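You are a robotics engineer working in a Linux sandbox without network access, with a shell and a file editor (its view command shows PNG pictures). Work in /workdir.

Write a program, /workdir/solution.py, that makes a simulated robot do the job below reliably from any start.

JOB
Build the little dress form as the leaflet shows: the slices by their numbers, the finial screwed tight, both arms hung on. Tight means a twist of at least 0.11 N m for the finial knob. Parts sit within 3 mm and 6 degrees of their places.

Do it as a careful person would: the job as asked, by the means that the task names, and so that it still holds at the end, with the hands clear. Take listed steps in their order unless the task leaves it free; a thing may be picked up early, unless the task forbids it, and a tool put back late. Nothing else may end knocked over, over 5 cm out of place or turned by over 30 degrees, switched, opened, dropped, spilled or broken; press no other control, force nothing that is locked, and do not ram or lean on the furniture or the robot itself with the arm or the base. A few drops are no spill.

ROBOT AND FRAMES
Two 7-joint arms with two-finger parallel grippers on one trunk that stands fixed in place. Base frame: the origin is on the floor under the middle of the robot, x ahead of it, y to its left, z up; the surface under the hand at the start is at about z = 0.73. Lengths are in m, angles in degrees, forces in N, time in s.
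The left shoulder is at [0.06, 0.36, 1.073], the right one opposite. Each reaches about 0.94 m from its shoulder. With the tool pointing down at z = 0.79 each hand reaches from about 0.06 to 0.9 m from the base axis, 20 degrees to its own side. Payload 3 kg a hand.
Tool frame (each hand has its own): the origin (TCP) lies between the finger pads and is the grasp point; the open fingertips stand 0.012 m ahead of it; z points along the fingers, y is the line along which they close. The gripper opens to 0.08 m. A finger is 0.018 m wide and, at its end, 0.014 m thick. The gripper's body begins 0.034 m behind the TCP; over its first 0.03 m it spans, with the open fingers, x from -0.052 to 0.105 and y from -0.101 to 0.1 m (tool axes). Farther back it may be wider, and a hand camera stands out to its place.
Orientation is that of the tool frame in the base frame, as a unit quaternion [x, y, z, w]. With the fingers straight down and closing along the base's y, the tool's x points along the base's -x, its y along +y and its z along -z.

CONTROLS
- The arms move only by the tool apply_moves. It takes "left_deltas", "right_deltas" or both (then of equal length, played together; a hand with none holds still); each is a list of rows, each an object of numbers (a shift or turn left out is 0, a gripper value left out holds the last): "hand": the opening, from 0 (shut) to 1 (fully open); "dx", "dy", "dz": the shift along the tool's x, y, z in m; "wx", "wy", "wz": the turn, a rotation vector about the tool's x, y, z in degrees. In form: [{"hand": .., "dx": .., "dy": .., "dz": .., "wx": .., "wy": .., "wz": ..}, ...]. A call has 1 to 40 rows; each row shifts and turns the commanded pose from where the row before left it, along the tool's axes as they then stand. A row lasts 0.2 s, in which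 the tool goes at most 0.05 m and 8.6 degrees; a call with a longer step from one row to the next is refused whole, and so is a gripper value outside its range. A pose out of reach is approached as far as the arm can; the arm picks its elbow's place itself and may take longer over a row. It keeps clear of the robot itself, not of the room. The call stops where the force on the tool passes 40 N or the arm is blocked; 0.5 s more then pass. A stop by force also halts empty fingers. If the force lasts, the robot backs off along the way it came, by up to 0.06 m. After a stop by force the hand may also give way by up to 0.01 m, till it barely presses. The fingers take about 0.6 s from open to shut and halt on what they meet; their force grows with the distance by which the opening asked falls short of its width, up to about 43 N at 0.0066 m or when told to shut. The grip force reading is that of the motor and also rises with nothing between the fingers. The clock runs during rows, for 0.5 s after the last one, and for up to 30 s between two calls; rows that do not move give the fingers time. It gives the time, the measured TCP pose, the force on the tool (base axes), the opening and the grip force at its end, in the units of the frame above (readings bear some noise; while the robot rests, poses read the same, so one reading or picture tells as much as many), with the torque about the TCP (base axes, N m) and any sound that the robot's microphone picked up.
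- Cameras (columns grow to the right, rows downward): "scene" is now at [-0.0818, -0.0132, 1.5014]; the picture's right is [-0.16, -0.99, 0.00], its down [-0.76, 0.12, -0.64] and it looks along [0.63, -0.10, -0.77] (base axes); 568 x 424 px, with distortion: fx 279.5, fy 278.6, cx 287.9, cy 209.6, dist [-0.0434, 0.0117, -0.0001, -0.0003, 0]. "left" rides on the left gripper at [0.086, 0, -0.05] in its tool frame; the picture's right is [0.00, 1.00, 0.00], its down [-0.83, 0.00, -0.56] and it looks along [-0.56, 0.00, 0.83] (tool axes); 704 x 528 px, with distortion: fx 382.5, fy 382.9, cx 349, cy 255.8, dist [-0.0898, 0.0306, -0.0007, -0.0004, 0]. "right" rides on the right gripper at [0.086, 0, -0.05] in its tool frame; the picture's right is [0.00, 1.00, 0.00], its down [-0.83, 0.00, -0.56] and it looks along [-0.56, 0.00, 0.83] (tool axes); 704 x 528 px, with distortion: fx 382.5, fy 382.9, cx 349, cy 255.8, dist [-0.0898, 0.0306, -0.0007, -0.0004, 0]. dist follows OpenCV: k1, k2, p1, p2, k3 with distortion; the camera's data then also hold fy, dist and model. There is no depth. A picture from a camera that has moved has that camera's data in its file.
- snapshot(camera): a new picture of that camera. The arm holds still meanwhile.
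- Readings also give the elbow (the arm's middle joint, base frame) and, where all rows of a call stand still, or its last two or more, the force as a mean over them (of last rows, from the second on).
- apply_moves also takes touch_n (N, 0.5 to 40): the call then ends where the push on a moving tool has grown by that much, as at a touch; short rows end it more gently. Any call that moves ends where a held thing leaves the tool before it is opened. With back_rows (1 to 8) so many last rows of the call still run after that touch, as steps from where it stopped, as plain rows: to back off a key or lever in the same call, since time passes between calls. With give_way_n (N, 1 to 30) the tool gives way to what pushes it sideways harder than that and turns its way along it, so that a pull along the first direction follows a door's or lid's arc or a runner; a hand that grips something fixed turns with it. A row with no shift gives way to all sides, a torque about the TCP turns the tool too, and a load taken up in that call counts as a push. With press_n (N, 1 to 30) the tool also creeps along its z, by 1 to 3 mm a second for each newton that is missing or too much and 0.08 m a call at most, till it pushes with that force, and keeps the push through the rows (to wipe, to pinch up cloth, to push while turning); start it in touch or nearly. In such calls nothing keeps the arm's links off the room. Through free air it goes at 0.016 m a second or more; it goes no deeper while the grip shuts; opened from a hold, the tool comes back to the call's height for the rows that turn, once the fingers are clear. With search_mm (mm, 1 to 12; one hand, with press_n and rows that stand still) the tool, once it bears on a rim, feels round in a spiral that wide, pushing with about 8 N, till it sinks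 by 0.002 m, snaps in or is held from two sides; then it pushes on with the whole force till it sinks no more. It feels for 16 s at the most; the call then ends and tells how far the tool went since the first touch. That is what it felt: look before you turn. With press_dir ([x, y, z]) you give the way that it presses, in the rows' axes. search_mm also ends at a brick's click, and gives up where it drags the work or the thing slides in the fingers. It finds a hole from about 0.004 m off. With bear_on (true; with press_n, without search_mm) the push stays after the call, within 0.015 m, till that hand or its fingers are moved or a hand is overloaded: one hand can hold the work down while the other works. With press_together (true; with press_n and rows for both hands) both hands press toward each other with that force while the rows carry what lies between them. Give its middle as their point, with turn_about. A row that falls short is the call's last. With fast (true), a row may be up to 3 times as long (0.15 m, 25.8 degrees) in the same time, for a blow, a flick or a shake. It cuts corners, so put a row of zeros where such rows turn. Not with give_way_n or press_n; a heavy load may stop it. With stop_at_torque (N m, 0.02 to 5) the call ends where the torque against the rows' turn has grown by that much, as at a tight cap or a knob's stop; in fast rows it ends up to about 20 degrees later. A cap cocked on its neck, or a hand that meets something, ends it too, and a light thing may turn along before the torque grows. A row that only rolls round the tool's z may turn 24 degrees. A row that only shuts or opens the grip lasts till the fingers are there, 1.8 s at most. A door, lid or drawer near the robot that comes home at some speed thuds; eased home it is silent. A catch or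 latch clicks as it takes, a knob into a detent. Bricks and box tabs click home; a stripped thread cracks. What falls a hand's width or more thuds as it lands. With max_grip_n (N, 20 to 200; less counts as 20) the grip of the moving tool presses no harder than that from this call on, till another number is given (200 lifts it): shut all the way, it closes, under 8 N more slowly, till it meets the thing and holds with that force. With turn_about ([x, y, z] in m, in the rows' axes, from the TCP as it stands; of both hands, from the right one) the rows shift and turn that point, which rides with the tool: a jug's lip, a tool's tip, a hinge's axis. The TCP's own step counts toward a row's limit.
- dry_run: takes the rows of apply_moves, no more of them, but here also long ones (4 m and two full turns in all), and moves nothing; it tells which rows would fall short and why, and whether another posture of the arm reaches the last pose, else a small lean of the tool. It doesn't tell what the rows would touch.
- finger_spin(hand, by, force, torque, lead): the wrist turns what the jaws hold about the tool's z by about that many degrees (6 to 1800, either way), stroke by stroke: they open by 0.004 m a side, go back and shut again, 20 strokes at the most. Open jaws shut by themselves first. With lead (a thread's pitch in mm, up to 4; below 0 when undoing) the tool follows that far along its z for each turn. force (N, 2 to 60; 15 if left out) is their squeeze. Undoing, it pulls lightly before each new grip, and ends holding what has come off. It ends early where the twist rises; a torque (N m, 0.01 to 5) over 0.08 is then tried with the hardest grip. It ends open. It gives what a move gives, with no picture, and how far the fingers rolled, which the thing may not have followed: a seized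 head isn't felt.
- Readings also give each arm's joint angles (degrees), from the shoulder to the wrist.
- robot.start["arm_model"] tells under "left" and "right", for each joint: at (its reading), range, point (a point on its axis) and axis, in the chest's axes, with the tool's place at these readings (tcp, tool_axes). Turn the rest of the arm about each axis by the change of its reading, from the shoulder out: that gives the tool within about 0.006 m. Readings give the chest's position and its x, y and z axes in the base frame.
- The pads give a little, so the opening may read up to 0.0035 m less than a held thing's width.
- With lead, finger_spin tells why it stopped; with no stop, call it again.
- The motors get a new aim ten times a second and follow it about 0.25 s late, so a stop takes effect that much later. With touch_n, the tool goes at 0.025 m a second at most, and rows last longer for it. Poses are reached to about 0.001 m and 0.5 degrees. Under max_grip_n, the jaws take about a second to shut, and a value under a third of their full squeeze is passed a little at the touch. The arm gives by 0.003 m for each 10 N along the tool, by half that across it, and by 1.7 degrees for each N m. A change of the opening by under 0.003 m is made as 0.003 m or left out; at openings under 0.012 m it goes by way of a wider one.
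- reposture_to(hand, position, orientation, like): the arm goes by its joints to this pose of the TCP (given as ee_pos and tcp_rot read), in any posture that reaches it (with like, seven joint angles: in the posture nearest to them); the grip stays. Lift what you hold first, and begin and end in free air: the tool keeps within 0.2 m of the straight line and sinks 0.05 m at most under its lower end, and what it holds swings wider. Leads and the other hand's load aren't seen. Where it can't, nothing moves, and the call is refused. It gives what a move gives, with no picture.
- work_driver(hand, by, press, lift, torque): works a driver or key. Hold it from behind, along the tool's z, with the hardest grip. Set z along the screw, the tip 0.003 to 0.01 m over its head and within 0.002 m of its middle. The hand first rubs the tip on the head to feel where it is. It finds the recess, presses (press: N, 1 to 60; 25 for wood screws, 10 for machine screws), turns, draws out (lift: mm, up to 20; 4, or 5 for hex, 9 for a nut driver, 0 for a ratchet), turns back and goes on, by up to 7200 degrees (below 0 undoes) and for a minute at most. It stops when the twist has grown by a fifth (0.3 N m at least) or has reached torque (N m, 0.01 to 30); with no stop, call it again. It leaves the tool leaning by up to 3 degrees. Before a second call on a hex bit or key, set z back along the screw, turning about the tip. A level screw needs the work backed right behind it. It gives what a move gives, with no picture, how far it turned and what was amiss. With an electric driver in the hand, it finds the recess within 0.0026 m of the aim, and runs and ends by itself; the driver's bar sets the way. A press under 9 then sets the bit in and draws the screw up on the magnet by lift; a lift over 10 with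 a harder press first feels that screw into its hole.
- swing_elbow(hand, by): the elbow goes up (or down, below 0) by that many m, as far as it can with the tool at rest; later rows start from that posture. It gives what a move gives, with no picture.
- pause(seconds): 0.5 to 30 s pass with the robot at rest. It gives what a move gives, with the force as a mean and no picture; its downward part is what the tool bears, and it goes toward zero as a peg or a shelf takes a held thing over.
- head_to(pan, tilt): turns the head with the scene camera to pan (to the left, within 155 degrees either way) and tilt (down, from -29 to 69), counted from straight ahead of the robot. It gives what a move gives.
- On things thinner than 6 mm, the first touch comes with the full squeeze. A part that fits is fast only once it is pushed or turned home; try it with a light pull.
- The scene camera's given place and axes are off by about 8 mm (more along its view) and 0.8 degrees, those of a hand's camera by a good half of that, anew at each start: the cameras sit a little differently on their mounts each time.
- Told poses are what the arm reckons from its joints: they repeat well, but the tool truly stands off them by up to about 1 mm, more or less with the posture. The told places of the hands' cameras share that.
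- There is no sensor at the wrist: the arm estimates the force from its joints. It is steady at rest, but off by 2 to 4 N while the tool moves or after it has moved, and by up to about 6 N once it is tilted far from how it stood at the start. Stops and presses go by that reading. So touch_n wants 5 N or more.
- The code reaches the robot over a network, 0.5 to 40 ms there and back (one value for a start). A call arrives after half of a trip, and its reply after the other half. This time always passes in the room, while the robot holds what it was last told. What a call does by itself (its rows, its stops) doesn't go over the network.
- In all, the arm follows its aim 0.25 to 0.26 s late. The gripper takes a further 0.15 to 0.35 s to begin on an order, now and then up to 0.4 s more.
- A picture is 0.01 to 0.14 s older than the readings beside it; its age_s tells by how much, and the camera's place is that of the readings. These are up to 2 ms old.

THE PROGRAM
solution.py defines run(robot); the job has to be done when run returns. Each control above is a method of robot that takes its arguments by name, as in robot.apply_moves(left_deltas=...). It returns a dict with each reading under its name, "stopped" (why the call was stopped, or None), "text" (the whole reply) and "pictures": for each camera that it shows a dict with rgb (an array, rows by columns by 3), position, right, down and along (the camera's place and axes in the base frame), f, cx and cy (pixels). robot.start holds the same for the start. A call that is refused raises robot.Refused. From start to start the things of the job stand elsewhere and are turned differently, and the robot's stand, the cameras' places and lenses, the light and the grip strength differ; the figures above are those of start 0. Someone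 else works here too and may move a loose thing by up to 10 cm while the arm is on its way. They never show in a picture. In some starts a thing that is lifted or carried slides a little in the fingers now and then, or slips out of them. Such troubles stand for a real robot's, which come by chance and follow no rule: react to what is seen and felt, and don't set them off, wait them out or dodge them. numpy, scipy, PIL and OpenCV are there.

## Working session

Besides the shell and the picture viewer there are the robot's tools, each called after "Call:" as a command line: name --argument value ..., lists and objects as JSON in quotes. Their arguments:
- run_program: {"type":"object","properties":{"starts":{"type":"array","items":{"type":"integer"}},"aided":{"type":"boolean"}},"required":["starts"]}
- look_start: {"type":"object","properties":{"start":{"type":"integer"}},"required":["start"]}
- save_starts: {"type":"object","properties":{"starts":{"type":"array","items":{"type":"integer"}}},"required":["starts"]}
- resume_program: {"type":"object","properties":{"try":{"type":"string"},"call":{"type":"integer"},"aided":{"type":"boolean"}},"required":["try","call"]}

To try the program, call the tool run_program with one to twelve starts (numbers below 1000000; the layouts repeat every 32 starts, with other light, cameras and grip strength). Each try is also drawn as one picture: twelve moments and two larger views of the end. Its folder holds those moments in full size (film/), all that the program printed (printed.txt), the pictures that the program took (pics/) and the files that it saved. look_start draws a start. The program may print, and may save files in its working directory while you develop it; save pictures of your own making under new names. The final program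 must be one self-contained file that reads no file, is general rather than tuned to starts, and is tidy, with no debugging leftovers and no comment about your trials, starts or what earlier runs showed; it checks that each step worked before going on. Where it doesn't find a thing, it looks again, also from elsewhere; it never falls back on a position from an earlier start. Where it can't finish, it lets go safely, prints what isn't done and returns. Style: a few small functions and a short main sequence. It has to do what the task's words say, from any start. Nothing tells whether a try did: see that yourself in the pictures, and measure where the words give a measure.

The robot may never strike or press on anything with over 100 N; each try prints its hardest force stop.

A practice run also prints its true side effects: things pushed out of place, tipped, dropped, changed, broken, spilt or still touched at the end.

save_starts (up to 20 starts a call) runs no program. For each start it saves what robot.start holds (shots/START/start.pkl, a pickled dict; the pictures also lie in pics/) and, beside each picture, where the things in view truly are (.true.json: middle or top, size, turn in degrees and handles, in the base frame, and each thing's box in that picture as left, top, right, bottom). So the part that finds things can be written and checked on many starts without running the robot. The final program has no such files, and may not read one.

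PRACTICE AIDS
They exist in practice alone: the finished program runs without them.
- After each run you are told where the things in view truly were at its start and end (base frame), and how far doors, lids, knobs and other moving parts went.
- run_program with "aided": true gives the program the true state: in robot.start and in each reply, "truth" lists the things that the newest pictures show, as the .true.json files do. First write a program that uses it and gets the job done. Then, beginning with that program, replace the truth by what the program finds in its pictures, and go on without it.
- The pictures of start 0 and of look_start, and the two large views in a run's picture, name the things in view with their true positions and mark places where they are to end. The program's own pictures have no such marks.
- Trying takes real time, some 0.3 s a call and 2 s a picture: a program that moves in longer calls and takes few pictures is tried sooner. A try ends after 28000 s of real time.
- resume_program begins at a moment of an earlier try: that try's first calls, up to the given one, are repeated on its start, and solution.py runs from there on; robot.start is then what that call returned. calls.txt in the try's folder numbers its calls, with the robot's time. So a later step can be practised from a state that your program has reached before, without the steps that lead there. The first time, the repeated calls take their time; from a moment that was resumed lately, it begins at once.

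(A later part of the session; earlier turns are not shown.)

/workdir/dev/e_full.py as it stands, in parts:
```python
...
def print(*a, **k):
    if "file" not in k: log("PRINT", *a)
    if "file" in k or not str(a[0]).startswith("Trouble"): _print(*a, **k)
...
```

```bash
cd /workdir; cat src/k_build.py
```

```text
# ---------------------------------------------------------------- building

CARRIERS = {**dict(zip(list(SEATS)[1:], SEATS)), "finial": "neck", **dict.fromkeys(ARMS, "shoulder")}
RIMS = {"neck": 3 * MM, "disc": 8 * MM, "finial": 0.5 * MM, **dict.fromkeys(ARMS, 6.5 * MM)}
TWIST = 0.2


def seats(room, name):
    """The poses in which a part can sit on the form."""
    seat = room.places[CARRIERS[name]] @ inv(SEATS[CARRIERS[name]]) @ SEATS[name]
    return [seat @ turn("z", yaw) for yaw in range(0, 360, 90)] if name == "neck" else twins(name, seat)


def sight(room, name, view, yaws=(0,)):
    """Notes just where a part of the form is; the neck, if it shows too faintly, by the disc on it."""
    spread, others = (2, 2, 1, 0.1, 0.1, 0.1 if name in ROUND else 2), room.things(name)
    rating, pose = best_of(judge(name, room.places[name] @ turn("z", yaw), [view], spread, 12, others, 0.6)
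                           for yaw in yaws)
    if rating < SEEN and name == "neck" and "disc" in room.mounted:
        rating, pose = judge("neck with disc", room.places[name], [view], spread, 12, room.things(name, "disc"), 0.6)
    if rating < SEEN:
        raise Trouble("the %s is not seen on the form" % name)
    room.places[name] = placed(turn("z", heading(pose[:3, 0])), pose[:3, 3])


def find_form(room):
    """Looks whether the form has been moved, by its topmost oval part."""
    name = [part for part in room.mounted if part == "stand" or part in SLICES][-1]
    last = room.places[name]
    views, board = look_around(room, last[:3, 3])
    if judge(name, last, views, (2, 2, 1, 1, 1, 4), 10, room.things(name), 0.5)[0] < SEEN:
        level = placed(board, np.r_[last[:2, 3], board[2, 3] + SEATS[name][2, 3]])
        rating, pose = search(name, views, grid_around(level, 0.15, 0.15), level)
        if rating >= SEEN:
            yaw = wrap(heading(pose[:3, 0]) - heading(last[:3, 0]), 180)
            now = placed(last @ turn("z", yaw), np.r_[pose[:2, 3], last[2, 3]])
            room.places.update({part: now @ inv(last) @ room.places[part] for part in room.mounted})


def see_from_side(room, hand):
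    """Notes how the arm sits in the fingers, as the other hand's camera sees it beside the shoulder."""
    view, shoulder, axes = room.other(hand).look(), room.places["shoulder"], room.places["shoulder"][:3, :3]
    view.screens += hand.finger_shapes()
    held = best_of(judge(hand.load, hand.pose @ turn("y", tilt) @ hand.hold, [view], (4, 0.3, 4, 0.5, 5, 0.5), 16,
                         room.things(), 0.5, axes=axes) for tilt in (0, -8, 8, -16, 16))
    seen = judge("shoulder", shoulder, [view], (2, 0.3, 2, 0.1, 0.1, 0.1), 12, room.things("shoulder"), 0.5, axes=axes)
    if min(held[0], seen[0]) >= SEEN:
        hand.hold = inv(hand.pose) @ shoulder @ inv(seen[1]) @ held[1]


def watch(room, hand, seat):
    """Brings an arm over its seat under the eye of the other hand, since it hides its peg from its own."""
    other, start = room.other(hand), hand.aim
    for joints in side_views(room, other, seat)[:8]:
        with contextlib.suppress(Trouble):
            travel(room, other, joints)
            break
    for pose in way_to(hand.load, seat)[:2]:
        hand.move(pose @ inv(hand.hold))
        see_from_side(room, hand)
    try:
        park(room, other)
    except Trouble:
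        hand.move(start)
        park(room, other)


def vantage(room, hand, name):
    """A pose near the hand's present one from which it sees much of a part of the form, past what it holds."""
    view, obstacles, options = check_hold(hand), room.obstacles(), []
    for far, yaw, up in itertools.product((0.035, 0, 0.07), range(0, 360, 45), (0.02, 0)):
        step = shift(*far * turn("z", heading(view.pose[:3, 1]) + yaw)[:3, 0] + up * UP)
        joints = hand.postures([hand.aim, step @ hand.aim])[0]
        if joints is not None and room.posture_clearance(hand.forward(joints[1]), hand.gap, obstacles) > 5 * MM:
            others = [(shape, inv(step) @ pose) for shape, pose in room.things(name)]
            options.append((len(view.outline(SHAPES[name], inv(step) @ room.places[name], others)[0]), step @ hand.aim))
    return next((pose for count, pose in options if count >= 0.8 * best_of(options)[0]), hand.aim)


def line_up(room, hand):
    """Holds the part just over its seat, looking at both; gives the seat and the tool's way to it."""
    name = hand.load
    site = Site(room, name, seats(room, name), -MM)
    reach = site.reach(hand, hand.grip._replace(pose=inv(hand.hold))) or site.reach(hand, hand.grip)
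    if not reach:
        raise Trouble("the %s cannot be brought to its seat" % name)
    approach(room, hand, reach.joints)
    if name not in ARMS:
        hand.move(vantage(room, hand, CARRIERS[name]))
    sight(room, CARRIERS[name], check_hold(hand))
    seat = min(seats(room, name), key=lambda seat: apart(seat, reach.pose))
    if name in ARMS:
        watch(room, hand, seat)
    else:
        hand.move(*(pose @ inv(hand.hold) for pose in way_to(name, seat)[:2]))
        check_hold(hand)
    way = [pose @ inv(hand.hold) for pose in way_to(name, seat)]
    hand.move(way[1], rest=2)
    return seat, way


def drop_on(hand, way):
    """Loosens the grip at the tips of the pegs, so that the squashed slice springs back and slides down."""
    hand.move(shift(z=5.5 * MM) @ way[2], step=2 * MM, rest=2, touch_n=6)
    hand.fingers(hand.grip.width + 2 * MM)
    hand.move(shift(z=-3 * MM) @ way[2], step=2 * MM, touch_n=7)
    hand.move(shift(z=3 * MM) @ hand.aim)


def push_on(hand, way):
    """Lowers the part, and feels for the way in if it stops on the rim; True if it went in."""
    hand.move(shift(z=-2 * MM) @ way[2], step=2 * MM, touch_n=6)
    if (hand.pose - way[2])[2, 3] > RIMS[hand.load]:
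        slanted = {"press_dir": (-hand.pose[2, :3]).tolist()} if angle(hand.pose[:3, 2], -UP) > 4 else {}
        hand.move(rest=4, press_n=10, search_mm=2, **slanted)
    return (hand.pose - way[2])[2, 3] <= RIMS[hand.load]


def fit_on(room, hand):
    """Puts the held part on the form and lets go; gives its seat."""
    for _ in range(3):
        if hand.load == "neck":
            find_socket(room, hand)
        seat, way = line_up(room, hand)
        if hand.load in SLICES:
            drop_on(hand, way)
        if hand.load in SLICES or push_on(hand, way):
            release(room, hand, way[1::-1])
            return seat
        hand.move(*way[1::-1])
    raise Trouble("the %s does not find its way in" % hand.load)


def find_socket(room, hand):
    """Notes how the neck's square socket is turned in the fingers; the other hand's camera looks at it."""
    meet(room, hand, [[turn("z", yaw) @ turn("x", 12) @ turn("z", roll) @ shift(z=-0.19) @ inv(MOUNT)]
                      for yaw in range(0, 360, 45) for roll in range(0, 360, 45)])
    view, ring = room.other(hand).look(), lathe(*[(radius, 0) for radius in (6.5, 7.2, 7.9, 8.6)], count=72) * MM
    pose = fit(SHAPES["neck"], hand.squashed(), [view], (3, 3, 3, 1, 1, 1), 10, squeeze=hand.pose[:3, 1])[0]
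    brightness = view.sample(view.project(apply(pose, ring))).sum(1)
    squareness = brightness @ np.exp(4j * np.arctan2(ring[:, 1], ring[:, 0])) / brightness.sum()
    if abs(squareness) < 0.1:
        raise Trouble("the neck's socket is not seen")
    yaw = turn("z", np.angle(squareness, deg=True) / 4)
    hand.hold, hand.grip = hand.hold @ yaw, hand.grip._replace(pose=inv(yaw) @ hand.grip.pose)


def is_seated(room, name, seat, hand):
    """Sees whether a part sits at its seat: from above, and in doubt from the side, as an arm needs it."""
    views, middle = [], apply(seat, SHAPES[name].middle)
    outward = heading(middle - hand.shoulder)
    broadside = outward + wrap(heading(seat[:3, 1]) - outward, 180)
    for yaw in (None, broadside, outward)[name in ARMS:]:
        views += [hand.look()] if yaw is None else look_from(room, hand, middle, 0.2, yaw, 40)
        rating, pose = refit(name, seat, views, screens=room.things(name)) if views else (0, None)
        if rating >= SEEN:
            skew = max(angle(pose[:3, axis], seat[:3, axis]) for axis in ((2,) if name in ROUND else (0, 2)))
            seated = (abs(pose - seat)[:3, 3] < (4 * MM, 4 * MM, 2 * MM)).all() and skew < 5
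            room.places[name] = seat if seated else pose
            if seated or (rating > CERTAIN and skew > 8):
                return seated
    return False


def mount(room, name):
    """Fetches a part and fits it to the form."""
    if name in room.begun:
        hunt(room, name)
    room.begun.add(name)
    if name in ARMS:
        straighten(room)
    hand = fetch(room, name, seats(room, name))
    if not is_seated(room, name, fit_on(room, hand), hand):
        raise Trouble("the %s did not go into its place" % name)
    room.mounted.append(name)


def come_over(room, name, **options):
    """Brings an open hand over a round part of the form, with room to spare around the fingers if that can be had."""
    roomy = Site(room, name, twins(name, room.places[name]), 3 * MM)
    reaches = cheapest(roomy, **options) or cheapest(lying(room, name), **options)
    if not reaches:
        raise Trouble("the %s is out of reach" % name)
    reaches[0].hand.fingers(0.08)
    approach(room, reaches[0].hand, reaches[0].joints)
    return reaches[0]


def tighten(room):
    """Screws the finial down till the twist is reached."""
    hand, grip, pose, _, _ = come_over(room, "finial", suits=lambda grip: grip.cost == 0)
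    sight(room, "neck", hand.look())
    seat = placed(pose, seats(room, "finial")[0][:3, 3] - THREAD * UP)
    way = [shift(z=2 * MM) @ step @ grip.pose for step in way_to("finial", seat)]
    straddle(hand, grip, way)
    for _ in range(6):
        tight = hand.spin(by=1800, lead=1, torque=TWIST)
        hand.move(placed(hand.pose, way[0 if tight else 2][:3, 3]))
        if tight:
            break
    if not (tight and is_seated(room, "finial", seat, hand)):
        raise Trouble("the finial did not go down tight")


def slack(room, hand, yaws):
    """The shift and the turn that would bring the shoulder squarely over the stand; None if it is there."""
    sight(room, "shoulder", hand.look(), yaws)
    # The close look at the bare stand is the most exact one, as long as the stand has stayed there.
    bare, shoulder = hand.board @ room.bare_stand, room.places["shoulder"]
    stand = bare if apart(bare, room.places["stand"]) < 6 * MM else room.places["stand"]
    way, twist = (stand - shoulder)[:3, 3] * (1, 1, 0), wrap(heading(stand[:3, 0]) - heading(shoulder[:3, 0]))
    return (way, twist) if norm(way) > 1.2 * MM or abs(twist) > 1.2 else None


def straighten(room):
    """The slices shift and wind up within the play of their pegs; brings them back in line by the neck."""
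    hand, grip, pose, _, _ = come_over(room, "neck")
    error = slack(room, hand, range(-20, 21, 5))
    if error:
        straddle(hand, grip, [step @ grip.pose for step in way_to("neck", placed(pose, seats(room, "neck")[0][:3, 3]))])
        hand.fingers(0, max_grip_n=20)
        for _ in range(5):
            (way, twist), axis, start = error, room.places["shoulder"][:3, 3], hand.aim
            # Turned too far and back, a wound-up stack shares the turn out among its joints.
            yaws = np.r_[0:abs(twist) + 18:3, abs(twist) + np.r_[18:-1:-3]] if abs(twist) > 6 else [abs(twist)]
            hand.move(*(shift(*way) @ about(axis, turn("z", np.sign(twist) * yaw)) @ start for yaw in yaws))
            room.places["shoulder"] = shift(*way) @ room.places["shoulder"] @ turn("z", twist)
            error = slack(room, hand, (-5, 0, 5))
            if not error:
                break
        hand.fingers(grip.width + PLAY)
        hand.move(shift(z=HOVER) @ hand.pose, step=0.01)
    if error and abs(error[1]) > 3:
        raise Trouble("the slices stay twisted")
```

```bash
cd /workdir; cat src/l_main.py; cat runs/057_start220/printed.txt
```

```text
# ---------------------------------------------------------------- the job

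def place_stand(room):
    """Has a close look at the stand, and moves it if the arms could not be hung on where it is."""
    find_lost(room)
    for choice in (3, 2, 1, 1, 1):
        top = apply(room.places["stand"], SEATS["hem"][:3, 3])
        hand = min(room.hands, key=lambda hand: norm(top - hand.shoulder))
        views = look_from(room, hand, top, 0.17, heading(top - hand.shoulder), 55)
        if not spot(room, "stand", views, hand.board, 0.15):
            hunt(room, "stand")
        elif serves(room, room.places["stand"], choice):
            room.bare_stand = inv(hand.board) @ room.places["stand"]
            room.mounted.append("stand")
            return
        elif reaches := plan_stand(room, choice + 1):
            move_part(room, "stand", *reaches)
    raise Trouble("the stand could not be brought within reach")


def make_room(room):
    """Moves the parts that could not be taken straight to the form, while that is not yet in the way."""
    find_lost(room)
    stand = room.places["stand"]
    for name in (*SLICES, *ROUND):
        for _ in range(3):
            nearer = shift(*0.012 * (unit((room.places[name] - stand)[:3, 3]) + UP)) @ stand
            future = built_up_to(room, name, stand)
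            start, goal = lying(built_up_to(room, name, nearer), name), Site(future, name, seats(future, name))
            reaches = not plan_fetch(start, goal) and plan_stopover(room, name, goal)
            if not reaches:
                break
            move_part(room, name, *reaches)


def free_hands(room):
    for hand in room.hands:
        if hand.load:
            set_aside(room, hand)
        hand.fingers(0.08)


def persist(room, step):
    """Does a step; after trouble, frees the hands, looks at the form and starts the step afresh."""
    for attempt in range(ATTEMPTS):
        try:
            if attempt:
                free_hands(room)
            if attempt > 1 and room.mounted:
                find_form(room)
            return step(room)
        except (Trouble, room.robot.Refused, ValueError) as trouble:
            print("Trouble:", trouble)
    raise Trouble("no attempt worked")


def stand_clear(room):
    free_hands(room)
    approach(room, room.hands[0], room.hands[0].rest)


def mounting(*names):
    return {"mounting the " + name: functools.partial(mount, name=name) for name in names}


ATTEMPTS = 6
STEPS = {"finding the parts": survey, "placing the stand": place_stand, "making room around the stand": make_room,
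         **mounting(*SLICES, "neck", "disc", "finial"), "tightening the finial": tighten,
         **mounting(*ARMS), "straightening the form": straighten}


def run(robot):
    room, undone = Room(robot), list(STEPS)
    with contextlib.suppress(Trouble):
        while undone:
            persist(room, STEPS[undone[0]])
            undone.pop(0)
    with contextlib.suppress(Trouble):
        persist(room, stand_clear)
    print("Not done: " + ", ".join(undone) if undone else "The dress form is built.")
Trouble: the neck is not seen on the form
Trouble: the neck is not seen on the form
Trouble: the neck is not seen on the form
Trouble: the neck is not seen on the form
Trouble: the neck is not seen on the form
Trouble: the neck is not seen on the form
Not done: mounting the finial, tightening the finial, mounting the first arm, mounting the second arm, straightening the form
```

```bash
cd /workdir; cat src/j_carry.py
```

```text
# ---------------------------------------------------------------- taking parts up and putting them down

def pivoted(hand, view):
    """Fits of a small round part that may have pivoted between the pads."""
    middle = apply(hand.hold, SHAPES[hand.load].middle)
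    poses = [hand.pose @ about(middle, turn("y", tilt)) @ hand.hold for tilt in range(-40, 41, 10)]
    return [judge(hand.load, pose, [view], (0.7, 0.7, 0.7, 5, 5, 5), 10, trust=0.5) for pose in poses]


def see_hold(hand, view):
    """Notes how the part sits in the fingers; False if it is not seen there."""
    if hand.gap < EMPTY:
        return False
    squashed, across, end_on = hand.squashed(), hand.pose[:3, 1], hand.load in ARMS and hand.grip.exact
    steady = judge(hand.load, squashed, [view], (0.5, 0.5, 0.5, 1, 1, 1), 5, trust=0.5 + 0.3 * end_on, squeeze=across)
    slid = steady if end_on and steady[0] >= SEEN else refit(hand.load, squashed, [view], squeeze=across)
    if hand.load == "finial":
        slid = best_of([slid, *pivoted(hand, view)])
    rating, pose = slid if slid[0] > steady[0] + 0.05 else steady
    if rating >= SEEN:
        hold = inv(hand.pose) @ unstretched(pose, SHAPES[hand.load].middle)
        # A picture does not tell how a round part is turned about its axis.
        spin = np.degrees(unscrew(inv(hand.hold) @ hold)[5]) * (hand.load in ROUND)
        hand.hold = hold @ turn("z", -spin)
        view.screens.append((SHAPES[hand.load], pose))
    return rating >= SEEN


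def check_hold(hand):
    """A picture that shows the part in the fingers."""
    view = hand.look()
    if not see_hold(hand, view):
        raise Trouble("the %s is not in the fingers" % hand.load)
    return view


def straddle(hand, grip, way):
    """Brings the open fingers down the way."""
    hand.fingers(grip.width + PLAY)
    hand.move(way[0])
    if not hand.move(*way[1:], rest=2, touch_n=8) and apart(hand.pose, way[-1]) > 2 * MM:
        hand.move(*way[1::-1])
        raise Trouble("the fingers met something")


def draw_in(room, hand):
    """Brings a part that can roll toward the middle of the board while it is still low."""
    depth, obstacles = apply(inv(room.board), hand.aim[:3, 3])[0], np.r_[room.obstacles(), room.other_arm(hand)]
    margin = np.clip(room.clearance(hand, hand.joints, obstacles) - MM, 5 * MM, 0.02)
    for short, aside in itertools.product((0, 0.04, 0.08), sorted(np.linspace(-0.25, 0.25, 11), key=abs)):
        tool = room.board @ shift(np.sign(depth) * short - depth, aside, 0.01) @ inv(room.board) @ hand.aim
        for joints in hand.akin(hand.joints, tool) if abs(depth) > short + 0.03 else ():
            if all(room.clearance(hand, q, obstacles) > margin for q in np.linspace(hand.joints, joints, 15)):
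                return hand.assume(joints)


def take(room, name, reach):
    """Grips a part and lifts it; False if it turns out to lie elsewhere."""
    hand, grip = reach.hand, reach.grip
    room.tried[name, hand.side, grip.pose.tobytes()] += 1
    hand.fingers(0.08)
    approach(room, hand, reach.joints)
    if not spot(room, name, [hand.look()], hand.board, 0.06):
        hunt(room, name)
        return False
    reach = lying(room, name).reach(hand, grip)
    if not reach or apart(hand.forward(reach.joints)[2], hand.pose) > 0.04:
        return False
    way = [pose @ grip.pose for pose in way_to(name, reach.pose)]
    straddle(hand, grip, way)
    hand.fingers(0, max_grip_n=200 if name == "stand" else 30)
    hand.load, hand.hold, hand.grip = name, inv(hand.pose) @ reach.pose, grip
    hand.move(*way[1::-1])
    check_hold(hand)
    if name in ROUND:
        draw_in(room, hand)
    return True


def clings(hand):
    """Whether the part that was let go has stayed on a finger."""
    view, play = hand.look(), (hand.gap - hand.grip.width) / 2
    return any(judge(hand.load, hand.pose @ shift(y=y) @ hand.hold, [view], (2, 2, 2, 3, 3, 3), 10)[0] >= SEEN
               for y in (-play, play))


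def release(room, hand, way, wipes=()):
    """Lets go of the part where it is, and draws back along the way.

    wipes: how much lower the fingers may go, one try after the other, to wipe off a part that clings to them.
    """
    start, room.places[hand.load] = hand.aim, hand.pose @ hand.hold
    hand.fingers(min(hand.grip.width, hand.gap + 6 * MM) + PLAY)
    hand.move(*way, step=0.01)
    for lower in (*wipes, None):
        if not clings(hand):
            break
        if lower is None:
            raise Trouble("the %s clings to a finger" % hand.load)
        hand.move(start, touch_n=6)
        hand.fingers(hand.gap + 9 * MM)
        hand.move(shift(z=-lower) @ start, step=2 * MM, touch_n=12)
        hand.move(*way, step=0.01)
    hand.load = None
    hand.fingers(0.08)


def put_down(room, reach):
    """Sets the part down; one that has slid in the fingers, on its lowest corner."""
    hand, name = reach.hand, reach.hand.load
    approach(room, hand, reach.joints)
    see_hold(hand, hand.look())
    tool = inv(hand.hold) if apart(inv(hand.hold), reach.grip.pose) < 0.01 else reach.grip.pose
    way = [pose @ tool for pose in way_to(name, reach.pose)]
    held, lying_there = (apply(pose, SHAPES[name].corners)[:, 2].min() for pose in (way[2] @ hand.hold, reach.pose))
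    hand.move(way[1])
    hand.move(shift(z=lying_there - held - 1.5 * MM) @ way[2], touch_n=6)
    release(room, hand, way[1::-1], (4 * MM, 7 * MM))
    room.places[name] = reach.pose


def move_part(room, name, start, goal):
    if take(room, name, start):
        put_down(room, goal)


def push(room, name):
    plan = not aloft(room.places[name]) and plan_push(room, name)
    if not plan:
        room.tried[name] += 1
        raise Trouble("no grip is found for the " + name)
    hand, joints, yaw, way = plan
    room.tried[name, yaw // 45] += 1
    hand.fingers(0)
    approach(room, hand, joints)
    hand.move(*way, touch_n=8)
    hand.move(shift(z=HOVER) @ hand.aim)
    hunt(room, name)


def relocate(room, name, goal):
    """Carries a part to where it can be gripped for the goal, or else gives it a push."""
    reaches = plan_stopover(room, name, goal)
    if reaches:
        move_part(room, name, *reaches)
    else:
        push(room, name)


def meet(room, hand, ways):
    """Brings the held part and the other hand to the start of one of some ways; gives its number."""
    own, others, index = plan_meeting(room, hand, ways)
    approach(room, hand, own)
    travel(room, room.other(hand), others)
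    return index


def hand_over(room, hand, grips):
    """Passes the held part on to the other hand, which takes it with one of the grips."""
    other, name = room.other(hand), hand.load
    grip = grips[meet(room, hand, [[backed(grip.pose), grip.pose] for grip in grips])]
    check_hold(hand)
    view = other.look()
    view.screens += hand.finger_shapes()
    rating, pose = judge(name, hand.pose @ hand.hold, [view], (2, 2, 2, 1, 1, 1), 12, trust=0.5)
    pose = pose if rating >= SEEN else hand.pose @ hand.hold
    straddle(other, grip, [backed(pose @ grip.pose), pose @ grip.pose])
    other.fingers(0, max_grip_n=30)
    if other.gap < grip.width / 2:
        other.fingers(grip.width + PLAY)
        other.move(backed(other.pose))
        raise Trouble("the other hand did not get hold of the " + name)
    release(room, hand, [backed(hand.pose)])
    other.load, other.hold, other.grip = name, inv(other.pose) @ pose, grip
    park(room, hand)
    check_hold(other)
    return other


def fetch(room, name, goals):
    """Takes a part up with a grip that can bring it to one of the goals; gives the hand."""
    for _ in range(6):
        goal = Site(room, name, goals)
        reach, takers = plan_fetch(lying(room, name), goal) or (None, None)
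        if not reach:
            relocate(room, name, goal)
        elif take(room, name, reach):
            return hand_over(room, reach.hand, takers) if takers else reach.hand
    raise Trouble("the %s could not be taken up" % name)


def set_aside(room, hand):
    """Frees a hand: puts down what it holds, or looks for what it has lost."""
    name = hand.load
    hand.fingers(0)
    if hand.gap < EMPTY:
        room.places[name], hand.load = settled(SHAPES[name], hand.pose @ hand.hold, room.board), None
        hand.fingers(0.08)
        return hunt(room, name)
    if name in ARMS and hand.grip.exact:
        room.places[name] = room.board @ HOLDERS[name] @ inv(SAG)
    back, elsewhere = [Site(room, name, twins(name, room.places[name]), -3 * MM)], stopovers(room, name, -2 * MM)
    sites = itertools.chain(back, elsewhere) if name in ARMS and hand.grip.exact else itertools.chain(elsewhere, back)
    reach = next(filter(None, (site.reach(hand, hand.grip) for site in sites)), None)
    if not reach:
        raise Trouble("there is no place to put the %s down" % name)
    put_down(room, reach)
```

```bash
cd /workdir; cat src/b_hand.py; cat src/c_shape.py
```

```text
# ---------------------------------------------------------------- the hands

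MOUNT = shift(0.086, 0, -0.05) @ turn("y", -34.2) @ turn("z", 90)


def told_pose(picture):
    pose = shift(*picture["position"])
    pose[:3, :3] = Rotation.from_matrix(np.c_[picture["right"], picture["down"], picture["along"]]).as_matrix()
    return pose


def glide(poses, step):
    """The poses of straight moves from each pose to the next, one for each row."""
    rows = []
    for start, goal in zip(poses, poses[1:]):
        way, spin = goal[:3, 3] - start[:3, 3], unscrew(inv(start) @ goal)[3:]
        count = int(np.ceil(max(norm(way) / step, np.degrees(norm(spin)) / 6, 1e-3)))
        rows += [shift(*share * way) @ start @ screw(np.r_[0, 0, 0, share * spin])
                 for share in np.arange(1, count + 1) / count]
    return rows


def rows_through(poses):
    steps = [unscrew(inv(a) @ b) for a, b in zip(poses, poses[1:])]
    return [dict(zip(("dx", "dy", "dz", "wx", "wy", "wz"),
                     np.r_[step[:3], np.degrees(step[3:])].tolist())) for step in steps]


class Hand(Arm):
    """One arm with its gripper and camera; load is the part it holds, and hold that part's pose in the tool frame."""

    def __init__(self, robot, side):
        super().__init__(1 if side == "left" else -1)
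        self.robot, self.side = robot, side
        self.mount, self.cast, self.board = MOUNT, None, None
        self.load, self.hold, self.grip = None, None, None
        self.read(robot.start)
        self.aim = self.pose

    def read(self, reply):
        self.reply, self.stopped = reply, reply["stopped"]
        self.pose = shift(*reply[self.side + "_ee_pos"])
        self.pose[:3, :3] = Rotation.from_quat(reply[self.side + "_tcp_rot"]).as_matrix()
        self.joints = np.array(reply[self.side + "_joint angles"])
        self.gap = reply[self.side + "_finger_gap"]

    def play(self, rows, **options):
        self.read(self.robot.apply_moves(**{self.side + "_deltas": rows}, **options))

    def move(self, *goals, step=0.02, rest=1, **options):
        """Goes straight through the poses and stands still for some rows; True if nothing stopped it."""
        poses = [self.aim] + glide([self.aim, *goals], step)
        self.play(rows_through(poses + poses[-1:] * rest), **options)
        self.aim = self.pose if self.stopped or "press_n" in options else poses[-1]
        return not self.stopped

    def assume(self, joints, splits=3):
        """Goes to a posture by the joints; where that is refused, in shorter stages, and at last in a straight line."""
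        goal = self.forward(joints)[2]
        try:
            self.read(self.robot.reposture_to(hand=self.side, position=goal[:3, 3].tolist(), like=joints.tolist(),
                                              orientation=Rotation.from_matrix(goal[:3, :3]).as_quat().tolist()))
        except self.robot.Refused:
            if splits:
                self.assume((self.joints + joints) / 2, splits - 1)
                self.assume(joints, splits - 1)
            else:
                self.move(goal)
        arrived = not self.stopped and apart(self.pose, goal) < 0.01
        self.aim = goal if arrived else self.pose
        if not arrived:
            raise Trouble("the %s arm did not get to its posture" % self.side)

    def fingers(self, gap, **options):
        for _ in range(2):
            self.play([{"hand": float(np.clip(gap / 0.08, 0, 1))}], **options)
            if not self.stopped:
                break
            self.aim = self.pose

    def spin(self, **options):
        """Turns what is between the fingers; True if the twist stopped it."""
        self.read(self.robot.finger_spin(hand=self.side, **options))
        self.aim = self.pose
        return "twist" in (self.stopped or "")

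    def squashed(self):
        """The pose of the held part; one of linen and foam is narrower between the fingers."""
        least = 0.7 if "linen" in SHAPES[self.load].materials else 1
        return self.pose @ stretch((0, 1, 0), np.clip((self.gap + MM) / self.grip.width, least, 1)) @ self.hold

    def finger_shapes(self):
        return [(FINGER, self.pose @ turn("z", yaw) @ shift(y=self.gap / 2)) for yaw in (0, 180)]

    def look(self):
        self.read(self.robot.pause(seconds=0.5))
        picture = self.robot.snapshot(camera=self.side)["pictures"][self.side]
        self.pose = placed(told_pose(picture) @ inv(MOUNT), self.pose[:3, 3])
        return View(picture, self.pose @ self.mount, self.cast, self.finger_shapes())


# ---------------------------------------------------------------- the look of things (in mm)

def oval(a, front, back, z, count=32):
    """The outline of a slice; its front is toward -y."""
    around = np.arange(count) * 2 * np.pi / count
    x, y = (np.sign(v) * abs(v) ** 0.8 for v in (np.cos(around), np.sin(around)))
    return np.c_[a * x, np.where(y < 0, front, back) * y, np.full(count, z)]


def lathe(*profile, x=0.0, y=0.0, count=20):
    """The points of a round body, from its (radius, height) pairs."""
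    around = np.arange(count) * 2 * np.pi / count
    return np.array([(x + r * np.cos(a), y + r * np.sin(a), z) for r, z in profile for a in around])


def block(xs, ys, zs):
    return np.array(list(itertools.product(xs, ys, zs)), float)


def square(half, zs, x=0.0):
    return block((x - half, x + half), (-half, half), zs)


class Shape:
    """Convex pieces, each a material and its corners, with points along their edges and skin."""

    def __init__(self, pieces, spacing=1.5):
        self.spacing, self.planes, edges, skin = spacing * MM, [], [], []
        for material, corners in pieces:
            hull = ConvexHull(corners * MM)
            self.planes.append(np.unique(hull.equations.round(7), axis=0))
            edges += self.edge_points(hull, self.spacing)
            skin += [(*row, material) for row in self.skin_points(hull, 1.6 * self.spacing)]
        self.edges = np.array(edges)
        skin = list(itertools.compress(skin, self.depth(np.array([row[0] for row in skin])) < 2e-5))
        self.points, self.normals, self.materials = (np.array(column) for column in zip(*skin))
        self.corners = np.concatenate([corners for _, corners in pieces]) * MM
        self.boxes = np.array([(corners.min(0), corners.max(0)) for _, corners in pieces]) * MM
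        self.box = np.array([self.corners.min(0), self.corners.max(0)])
        self.middle, self.radius = self.box.mean(0), norm(np.ptp(self.box, axis=0)) / 2
        self.cell = min(self.radius / 8, 0.015)
        few = np.unique((self.points / self.cell).round(), axis=0, return_index=True)[1]
        self.sparse, self.core = self.points[few], (self.points - 3 * MM * self.normals)[few]

    @staticmethod
    def edge_points(hull, spacing):
        """Rows of a point, the way its edge runs and the normals of the faces beside it."""
        rows = []
        for face, corner in np.ndindex(hull.neighbors.shape):
            normals = hull.equations[[face, hull.neighbors[face, corner]], :3]
            if face < hull.neighbors[face, corner] and normals[0] @ normals[1] < 0.99999:
                a, b = hull.points[np.delete(hull.simplices[face], corner)]
                count = max(1, round(norm(b - a) / spacing))
                rows += [(a + (b - a) * (i + 0.5) / count, unit(b - a), *normals) for i in range(count)]
        return rows

    @staticmethod
    def skin_points(hull, spacing):
        """Evenly spread points on the faces, each with its normal."""
        a, b, c = hull.points[hull.simplices].transpose(1, 0, 2)
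        areas = np.cumsum(norm(np.cross(b - a, c - a), axis=1)) / 2
        face = np.searchsorted(areas, np.arange(0, areas[-1], spacing ** 2))
        shares = np.outer(np.arange(len(face)), (0.7549, 0.5698)) % 1
        u, v = np.where(shares.sum(1, keepdims=True) > 1, 1 - shares, shares).T[..., None]
        return zip(a[face] + u * (b - a)[face] + v * (c - a)[face], hull.equations[face, :3])

    def depth(self, points):
        """How deep the points lie inside."""
        return -np.min([(points @ p[:, :3].T + p[:, 3]).max(1) for p in self.planes], axis=0)

    def hides(self, eye, points, slack=0.4 * MM):
        """Which of the points the shape hides from the eye."""
        hidden, length = np.zeros(len(points), bool), norm(points - eye, axis=1)
        for planes in self.planes:
            rate = (points - eye) @ planes[:, :3].T + 1e-12
            cross = -(planes[:, :3] @ eye + planes[:, 3] + 5e-5) / rate
            enter = np.where(rate < 0, cross, 0).max(1)
            hidden |= (enter < np.where(rate > 0, cross, 9).min(1)) & (enter < 1 - slack / length)
        return hidden


OUTLINES = np.array([(43, 26, 29), (44, 27, 30), (40, 25, 27), (32, 22, 21), (33, 23, 21),
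                     (37, 29, 23), (40, 33, 25), (46, 25, 24), (50, 19, 20)], float)
SLICES = {"hem": "purple", "hip": "blue", "belly": "teal", "waist": "red",
          "midriff": "lime", "rib": "orange", "bust": "pink", "shoulder": "yellow"}


def pegs(z):
    return [("wood", lathe((r, z), (r, z + 6.7), (r - 1.2, z + 7.9), x=x)) for x, r in ((14, 5.65), (-14, 3.85))]


def slice_shape(number, colour):
    def section(z, extra=0.0):
        return oval(*(OUTLINES[number - 1] * (20 - z) + OUTLINES[number] * z) / 20 + extra, z)

    pieces = [("linen", np.r_[section(0), section(20)]),
              (colour, np.r_[section(7.1, 0.2), section(12.7, 0.2)])]
    pieces += [("black", lathe((r, -0.1), (r, 1), x=x)) for x, r in ((14, 5.9), (-14, 4.1))]
    if number < len(SLICES):
        return Shape(pieces + pegs(20) + [(colour, lathe((7.4, 19), (7.4, 20.1), y=-12.5))])
    return Shape(pieces + [("black", square(4.3, (19, 20.1), x)) for x in (-37, 37)]
                 + [("wood", square(6, (20, 30))), (colour, lathe((7.4, 19), (7.4, 20.1), x=-19))])


SHAPES = {name: slice_shape(i + 1, colour) for i, (name, colour) in enumerate(SLICES.items())}
SHAPES["stand"] = Shape([("walnut", np.r_[oval(*OUTLINES[0], 68), oval(*OUTLINES[0], 75)]),
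                         ("black", lathe((65, 0), (65, 8), (14, 20), count=40)),
                         ("black", lathe((9, 20), (9, 68)))] + pegs(75))
NECK = [("linen", lathe((15.5, 0), (12.45, 26), count=32)), ("black", square(6.25, (-0.1, 1))),
        ("brass", lathe((2.95, 26), (2.95, 38.5), (2.1, 39.8), count=12))]
SHAPES["neck"] = Shape(NECK)
SHAPES["disc"] = Shape([("walnut", lathe((14.35, 0), (14.35, 4.6), count=32))])
SHAPES["neck with disc"] = Shape(NECK + [("walnut", lathe((14.35, 26), (14.35, 30.6), count=32))])
SHAPES["finial"] = Shape([("brass", lathe((7.9, 0), (7.9, 3), (5.6, 6), count=24)),
                          ("brass", lathe((5.6, 6), (10.7, 11.2), (11.1, 20.4), (6.3, 26.4), (0.3, 29), count=24)),
                          ("brass", lathe((3.2, -0.1), (3.2, 1), count=12))])
ARMS = ("first arm", "second arm")
SHAPES[ARMS[0]] = SHAPES[ARMS[1]] = Shape([
    ("linen", np.concatenate([lathe((1.5, 0), (3.7, 2), (4.4, 5.5), (3.7, 9), (1.5, 11), x=x, y=y, count=8)
                              for x in (-3.9, 27) for y in (-5.4, 5.4)])),
    ("linen", lathe((8, 7), (11, 3), (8.5, -82), (7.5, -85), (5.5, -86.4), x=25.5)),
    ("wood", square(4, (-16, 1)))])
SHAPES["board"] = Shape([("green", block((-165, 165), (-440, 440), (-9, 0)))], 8)
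SHAPES["rack"] = Shape([("wood", np.r_[oval(50, 12, 12, 0), oval(50, 12, 12, 95)])], 2)
SHAPES["leaflet"] = Shape([("paper", np.r_[block((-96, -93), (-210, 210), (4,)), block((43, 46), (-210, 210), (265,))]),
                           ("paper", block((-96, 96), (-210, 210), (0, 3)))], 3.5)
FINGER = Shape([("black", block((-10, 10), (-0.5, 15.5), (-7, 13))),
                ("paper", np.r_[block((-10, 10), (7, 16), (-5,)), block((-12, 12), (11, 29), (-24, -40))])], 6)
```

```bash
cd /workdir; ls runs/057_start220 runs/057_start220/pics | head -150; sed -n 515,545p runs/057_start220/calls.txt | cut -c1-400
```

```text
runs/057_start220:
calls.txt
film
film.png
pics
printed.txt
solution.py

runs/057_start220/pics:
000_left.json
000_left.png
000_right.json
000_right.png
000_scene.json
000_scene.png
004_scene.json
004_scene.png
009_left.json
009_left.png
012_left.json
012_left.png
016_left.json
016_left.png
020_left.json
020_left.png
023_left.json
023_left.png
032_right.json
032_right.png
035_right.json
035_right.png
039_right.json
039_right.png
042_right.json
042_right.png
046_right.json
046_right.png
051_right.json
051_right.png
055_right.json
055_right.png
063_left.json
063_left.png
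068_left.json
068_left.png
076_left.json
076_left.png
080_left.json
080_left.png
087_left.json
087_left.png
092_left.json
092_left.png
098_left.json
098_left.png
106_left.json
106_left.png
111_left.json
111_left.png
117_left.json
117_left.png
126_right.json
126_right.png
134_right.json
134_right.png
139_right.json
139_right.png
142_right.json
142_right.png
145_right.json
145_right.png
155_right.json
155_right.png
158_right.json
158_right.png
166_left.json
166_left.png
173_left.json
173_left.png
178_left.json
178_left.png
181_left.json
181_left.png
184_left.json
184_left.png
194_left.json
194_left.png
197_left.json
197_left.png
205_right.json
205_right.png
212_right.json
212_right.png
216_right.json
216_right.png
220_right.json
220_right.png
223_right.json
223_right.png
232_right.json
232_right.png
235_right.json
235_right.png
243_left.json
243_left.png
251_left.json
251_left.png
255_left.json
255_left.png
258_left.json
258_left.png
261_left.json
261_left.png
271_left.json
271_left.png
274_left.json
274_left.png
281_right.json
281_right.png
289_right.json
289_right.png
293_right.json
293_right.png
296_right.json
296_right.png
299_right.json
299_right.png
309_right.json
309_right.png
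312_right.json
312_right.png
319_left.json
319_left.png
327_left.json
327_left.png
331_left.json
331_left.png
334_left.json
334_left.png
337_left.json
337_left.png
347_left.json
347_left.png
350_left.json
350_left.png
355_left.json
355_left.png
362_left.json
362_left.png
368_left.json
515 872.7 s apply_moves
516 873.8 s pause
517 873.8 s snapshot
518 876.8 s reposture_to
519 878.7 s reposture_to
520 880.5 s reposture_to
521 882.4 s reposture_to
522 883.5 s reposture_to
523 884.6 s pause
524 884.6 s snapshot
525 886.5 s apply_moves
526 887.5 s pause
527 887.6 s snapshot
528 889.5 s apply_moves
529 890.6 s pause
530 890.6 s snapshot
531 891.9 s apply_moves
532 895.1 s apply_moves
533 912.1 s apply_moves
534 913.6 s apply_moves
535 914.6 s reposture_to
536 915.6 s pause
537 915.7 s snapshot
538 917.5 s apply_moves
539 918.5 s pause
540 918.6 s snapshot
541 919.8 s apply_moves
542 920.6 s apply_moves
543 924.5 s reposture_to
544 926.4 s reposture_to
545 928.3 s reposture_to
```

```bash
cd /workdir; ls runs/057_start220/pics | grep -E "^(5[1-9]|6)" | grep png | tr '\n' ' '; sed -n 541,575p runs/057_start220/calls.txt | cut -c1-200; python3 - <<'E'
from PIL import Image
import glob
names=[]
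for c in (524,527,530,537,540):
    names+=glob.glob(f'runs/057_start220/pics/{c}_*.png')
fs=sorted(glob.glob('runs/057_start220/pics/5[4-9]*.png'))
names+= [f for f in fs if int(f.split('/')[-1][:3])>540][:1]
print(names)
W,H=704,528
m=Image.new('RGB',(W*3,H*2))
for i,n in enumerate(names):
    m.paste(Image.open(n),(i%3*W,i//3*H))
m.save('dev/m.png')
E
```

```text
511_left.png 514_left.png 520_left.png 527_left.png 534_left.png 537_left.png 543_left.png 554_right.png 561_right.png 568_right.png 571_right.png 574_right.png 582_right.png 585_right.png 593_right.png 599_right.png 607_right.png 610_right.png 616_right.png 620_right.png 627_right.png 634_right.png 637_right.png 645_right.png 652_right.png 661_right.png 664_right.png 670_right.png 673_right.png 678_right.png 685_right.png 693_right.png 696_right.png 541 919.8 s apply_moves
542 920.6 s apply_moves
543 924.5 s reposture_to
544 926.4 s reposture_to
545 928.3 s reposture_to
546 930.0 s reposture_to
547 931.0 s pause
548 931.0 s snapshot
549 932.4 s apply_moves
550 934.3 s apply_moves
551 935.4 s apply_moves
552 937.4 s apply_moves
553 938.4 s pause
554 938.5 s snapshot
555 939.9 s apply_moves
556 940.6 s apply_moves
557 941.4 s apply_moves
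558 942.9 s reposture_to
559 946.0 s reposture_to
560 949.1 s reposture_to
561 950.2 s pause
562 950.2 s snapshot
563 953.2 s reposture_to
564 954.2 s pause
565 954.3 s snapshot
566 957.6 s apply_moves
567 961.5 s reposture_to
568 962.5 s reposture_to
569 963.5 s pause
570 963.6 s snapshot
571 965.9 s apply_moves
572 966.8 s reposture_to
573 967.9 s pause
574 967.9 s snapshot
575 971.1 s apply_moves
['runs/057_start220/pics/527_left.png', 'runs/057_start220/pics/537_left.png', 'runs/057_start220/pics/543_left.png']
```

View /workdir/dev/m.png

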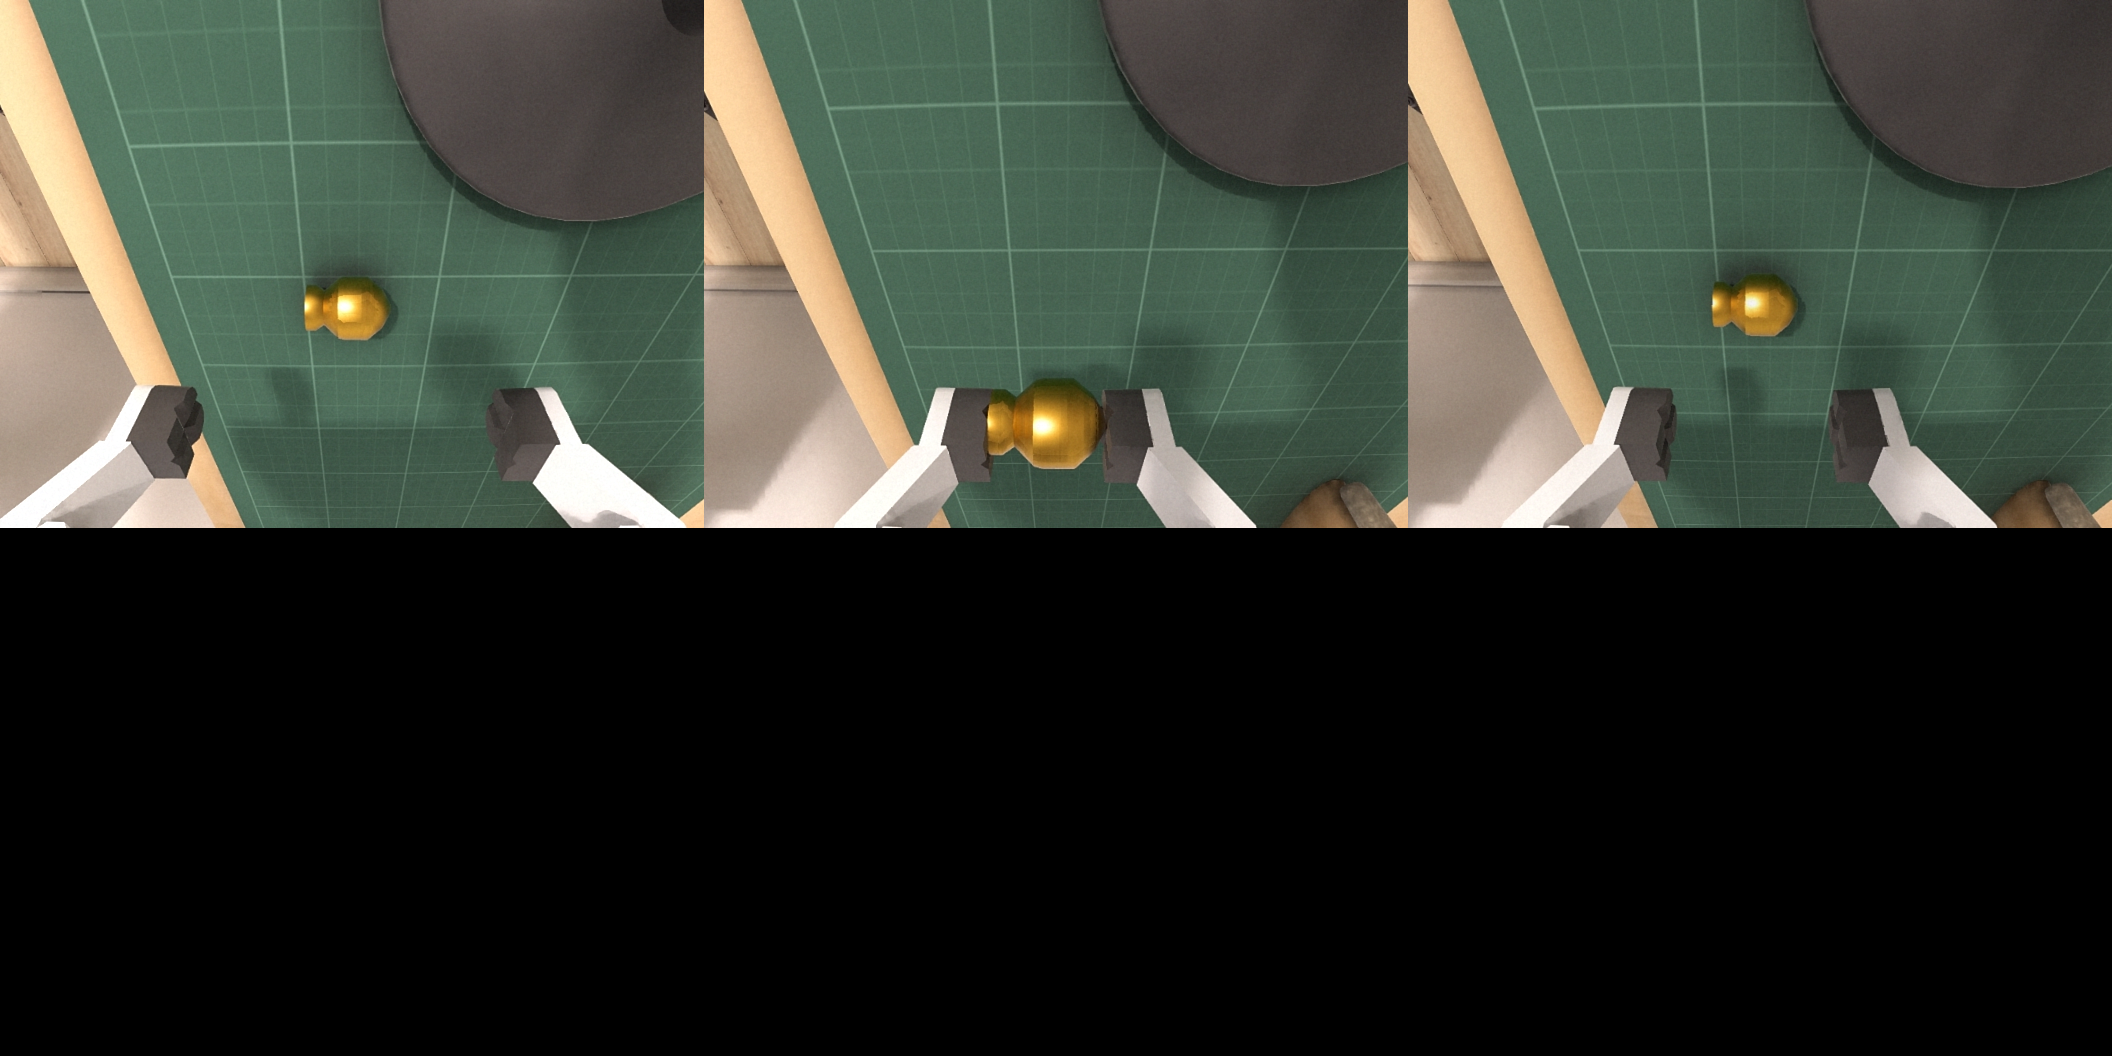

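```bash
cd /workdir; python3 - <<'E'
from PIL import Image, ImageDraw
import glob
fs=sorted(glob.glob('runs/057_start220/pics/[56]*.png'))
names=[f for f in fs if int(f.split('/')[-1][:3])>545][:16]
W,H=528,396
m=Image.new('RGB',(W*4,H*4))
for i,n in enumerate(names):
    im=Image.open(n).resize((W,H)); ImageDraw.Draw(im).text((5,5),n.split('/')[-1],fill=(255,0,0))
    m.paste(im,(i%4*W,i//4*H))
m.save('dev/m.png')
E
```

```text
(no output)
```

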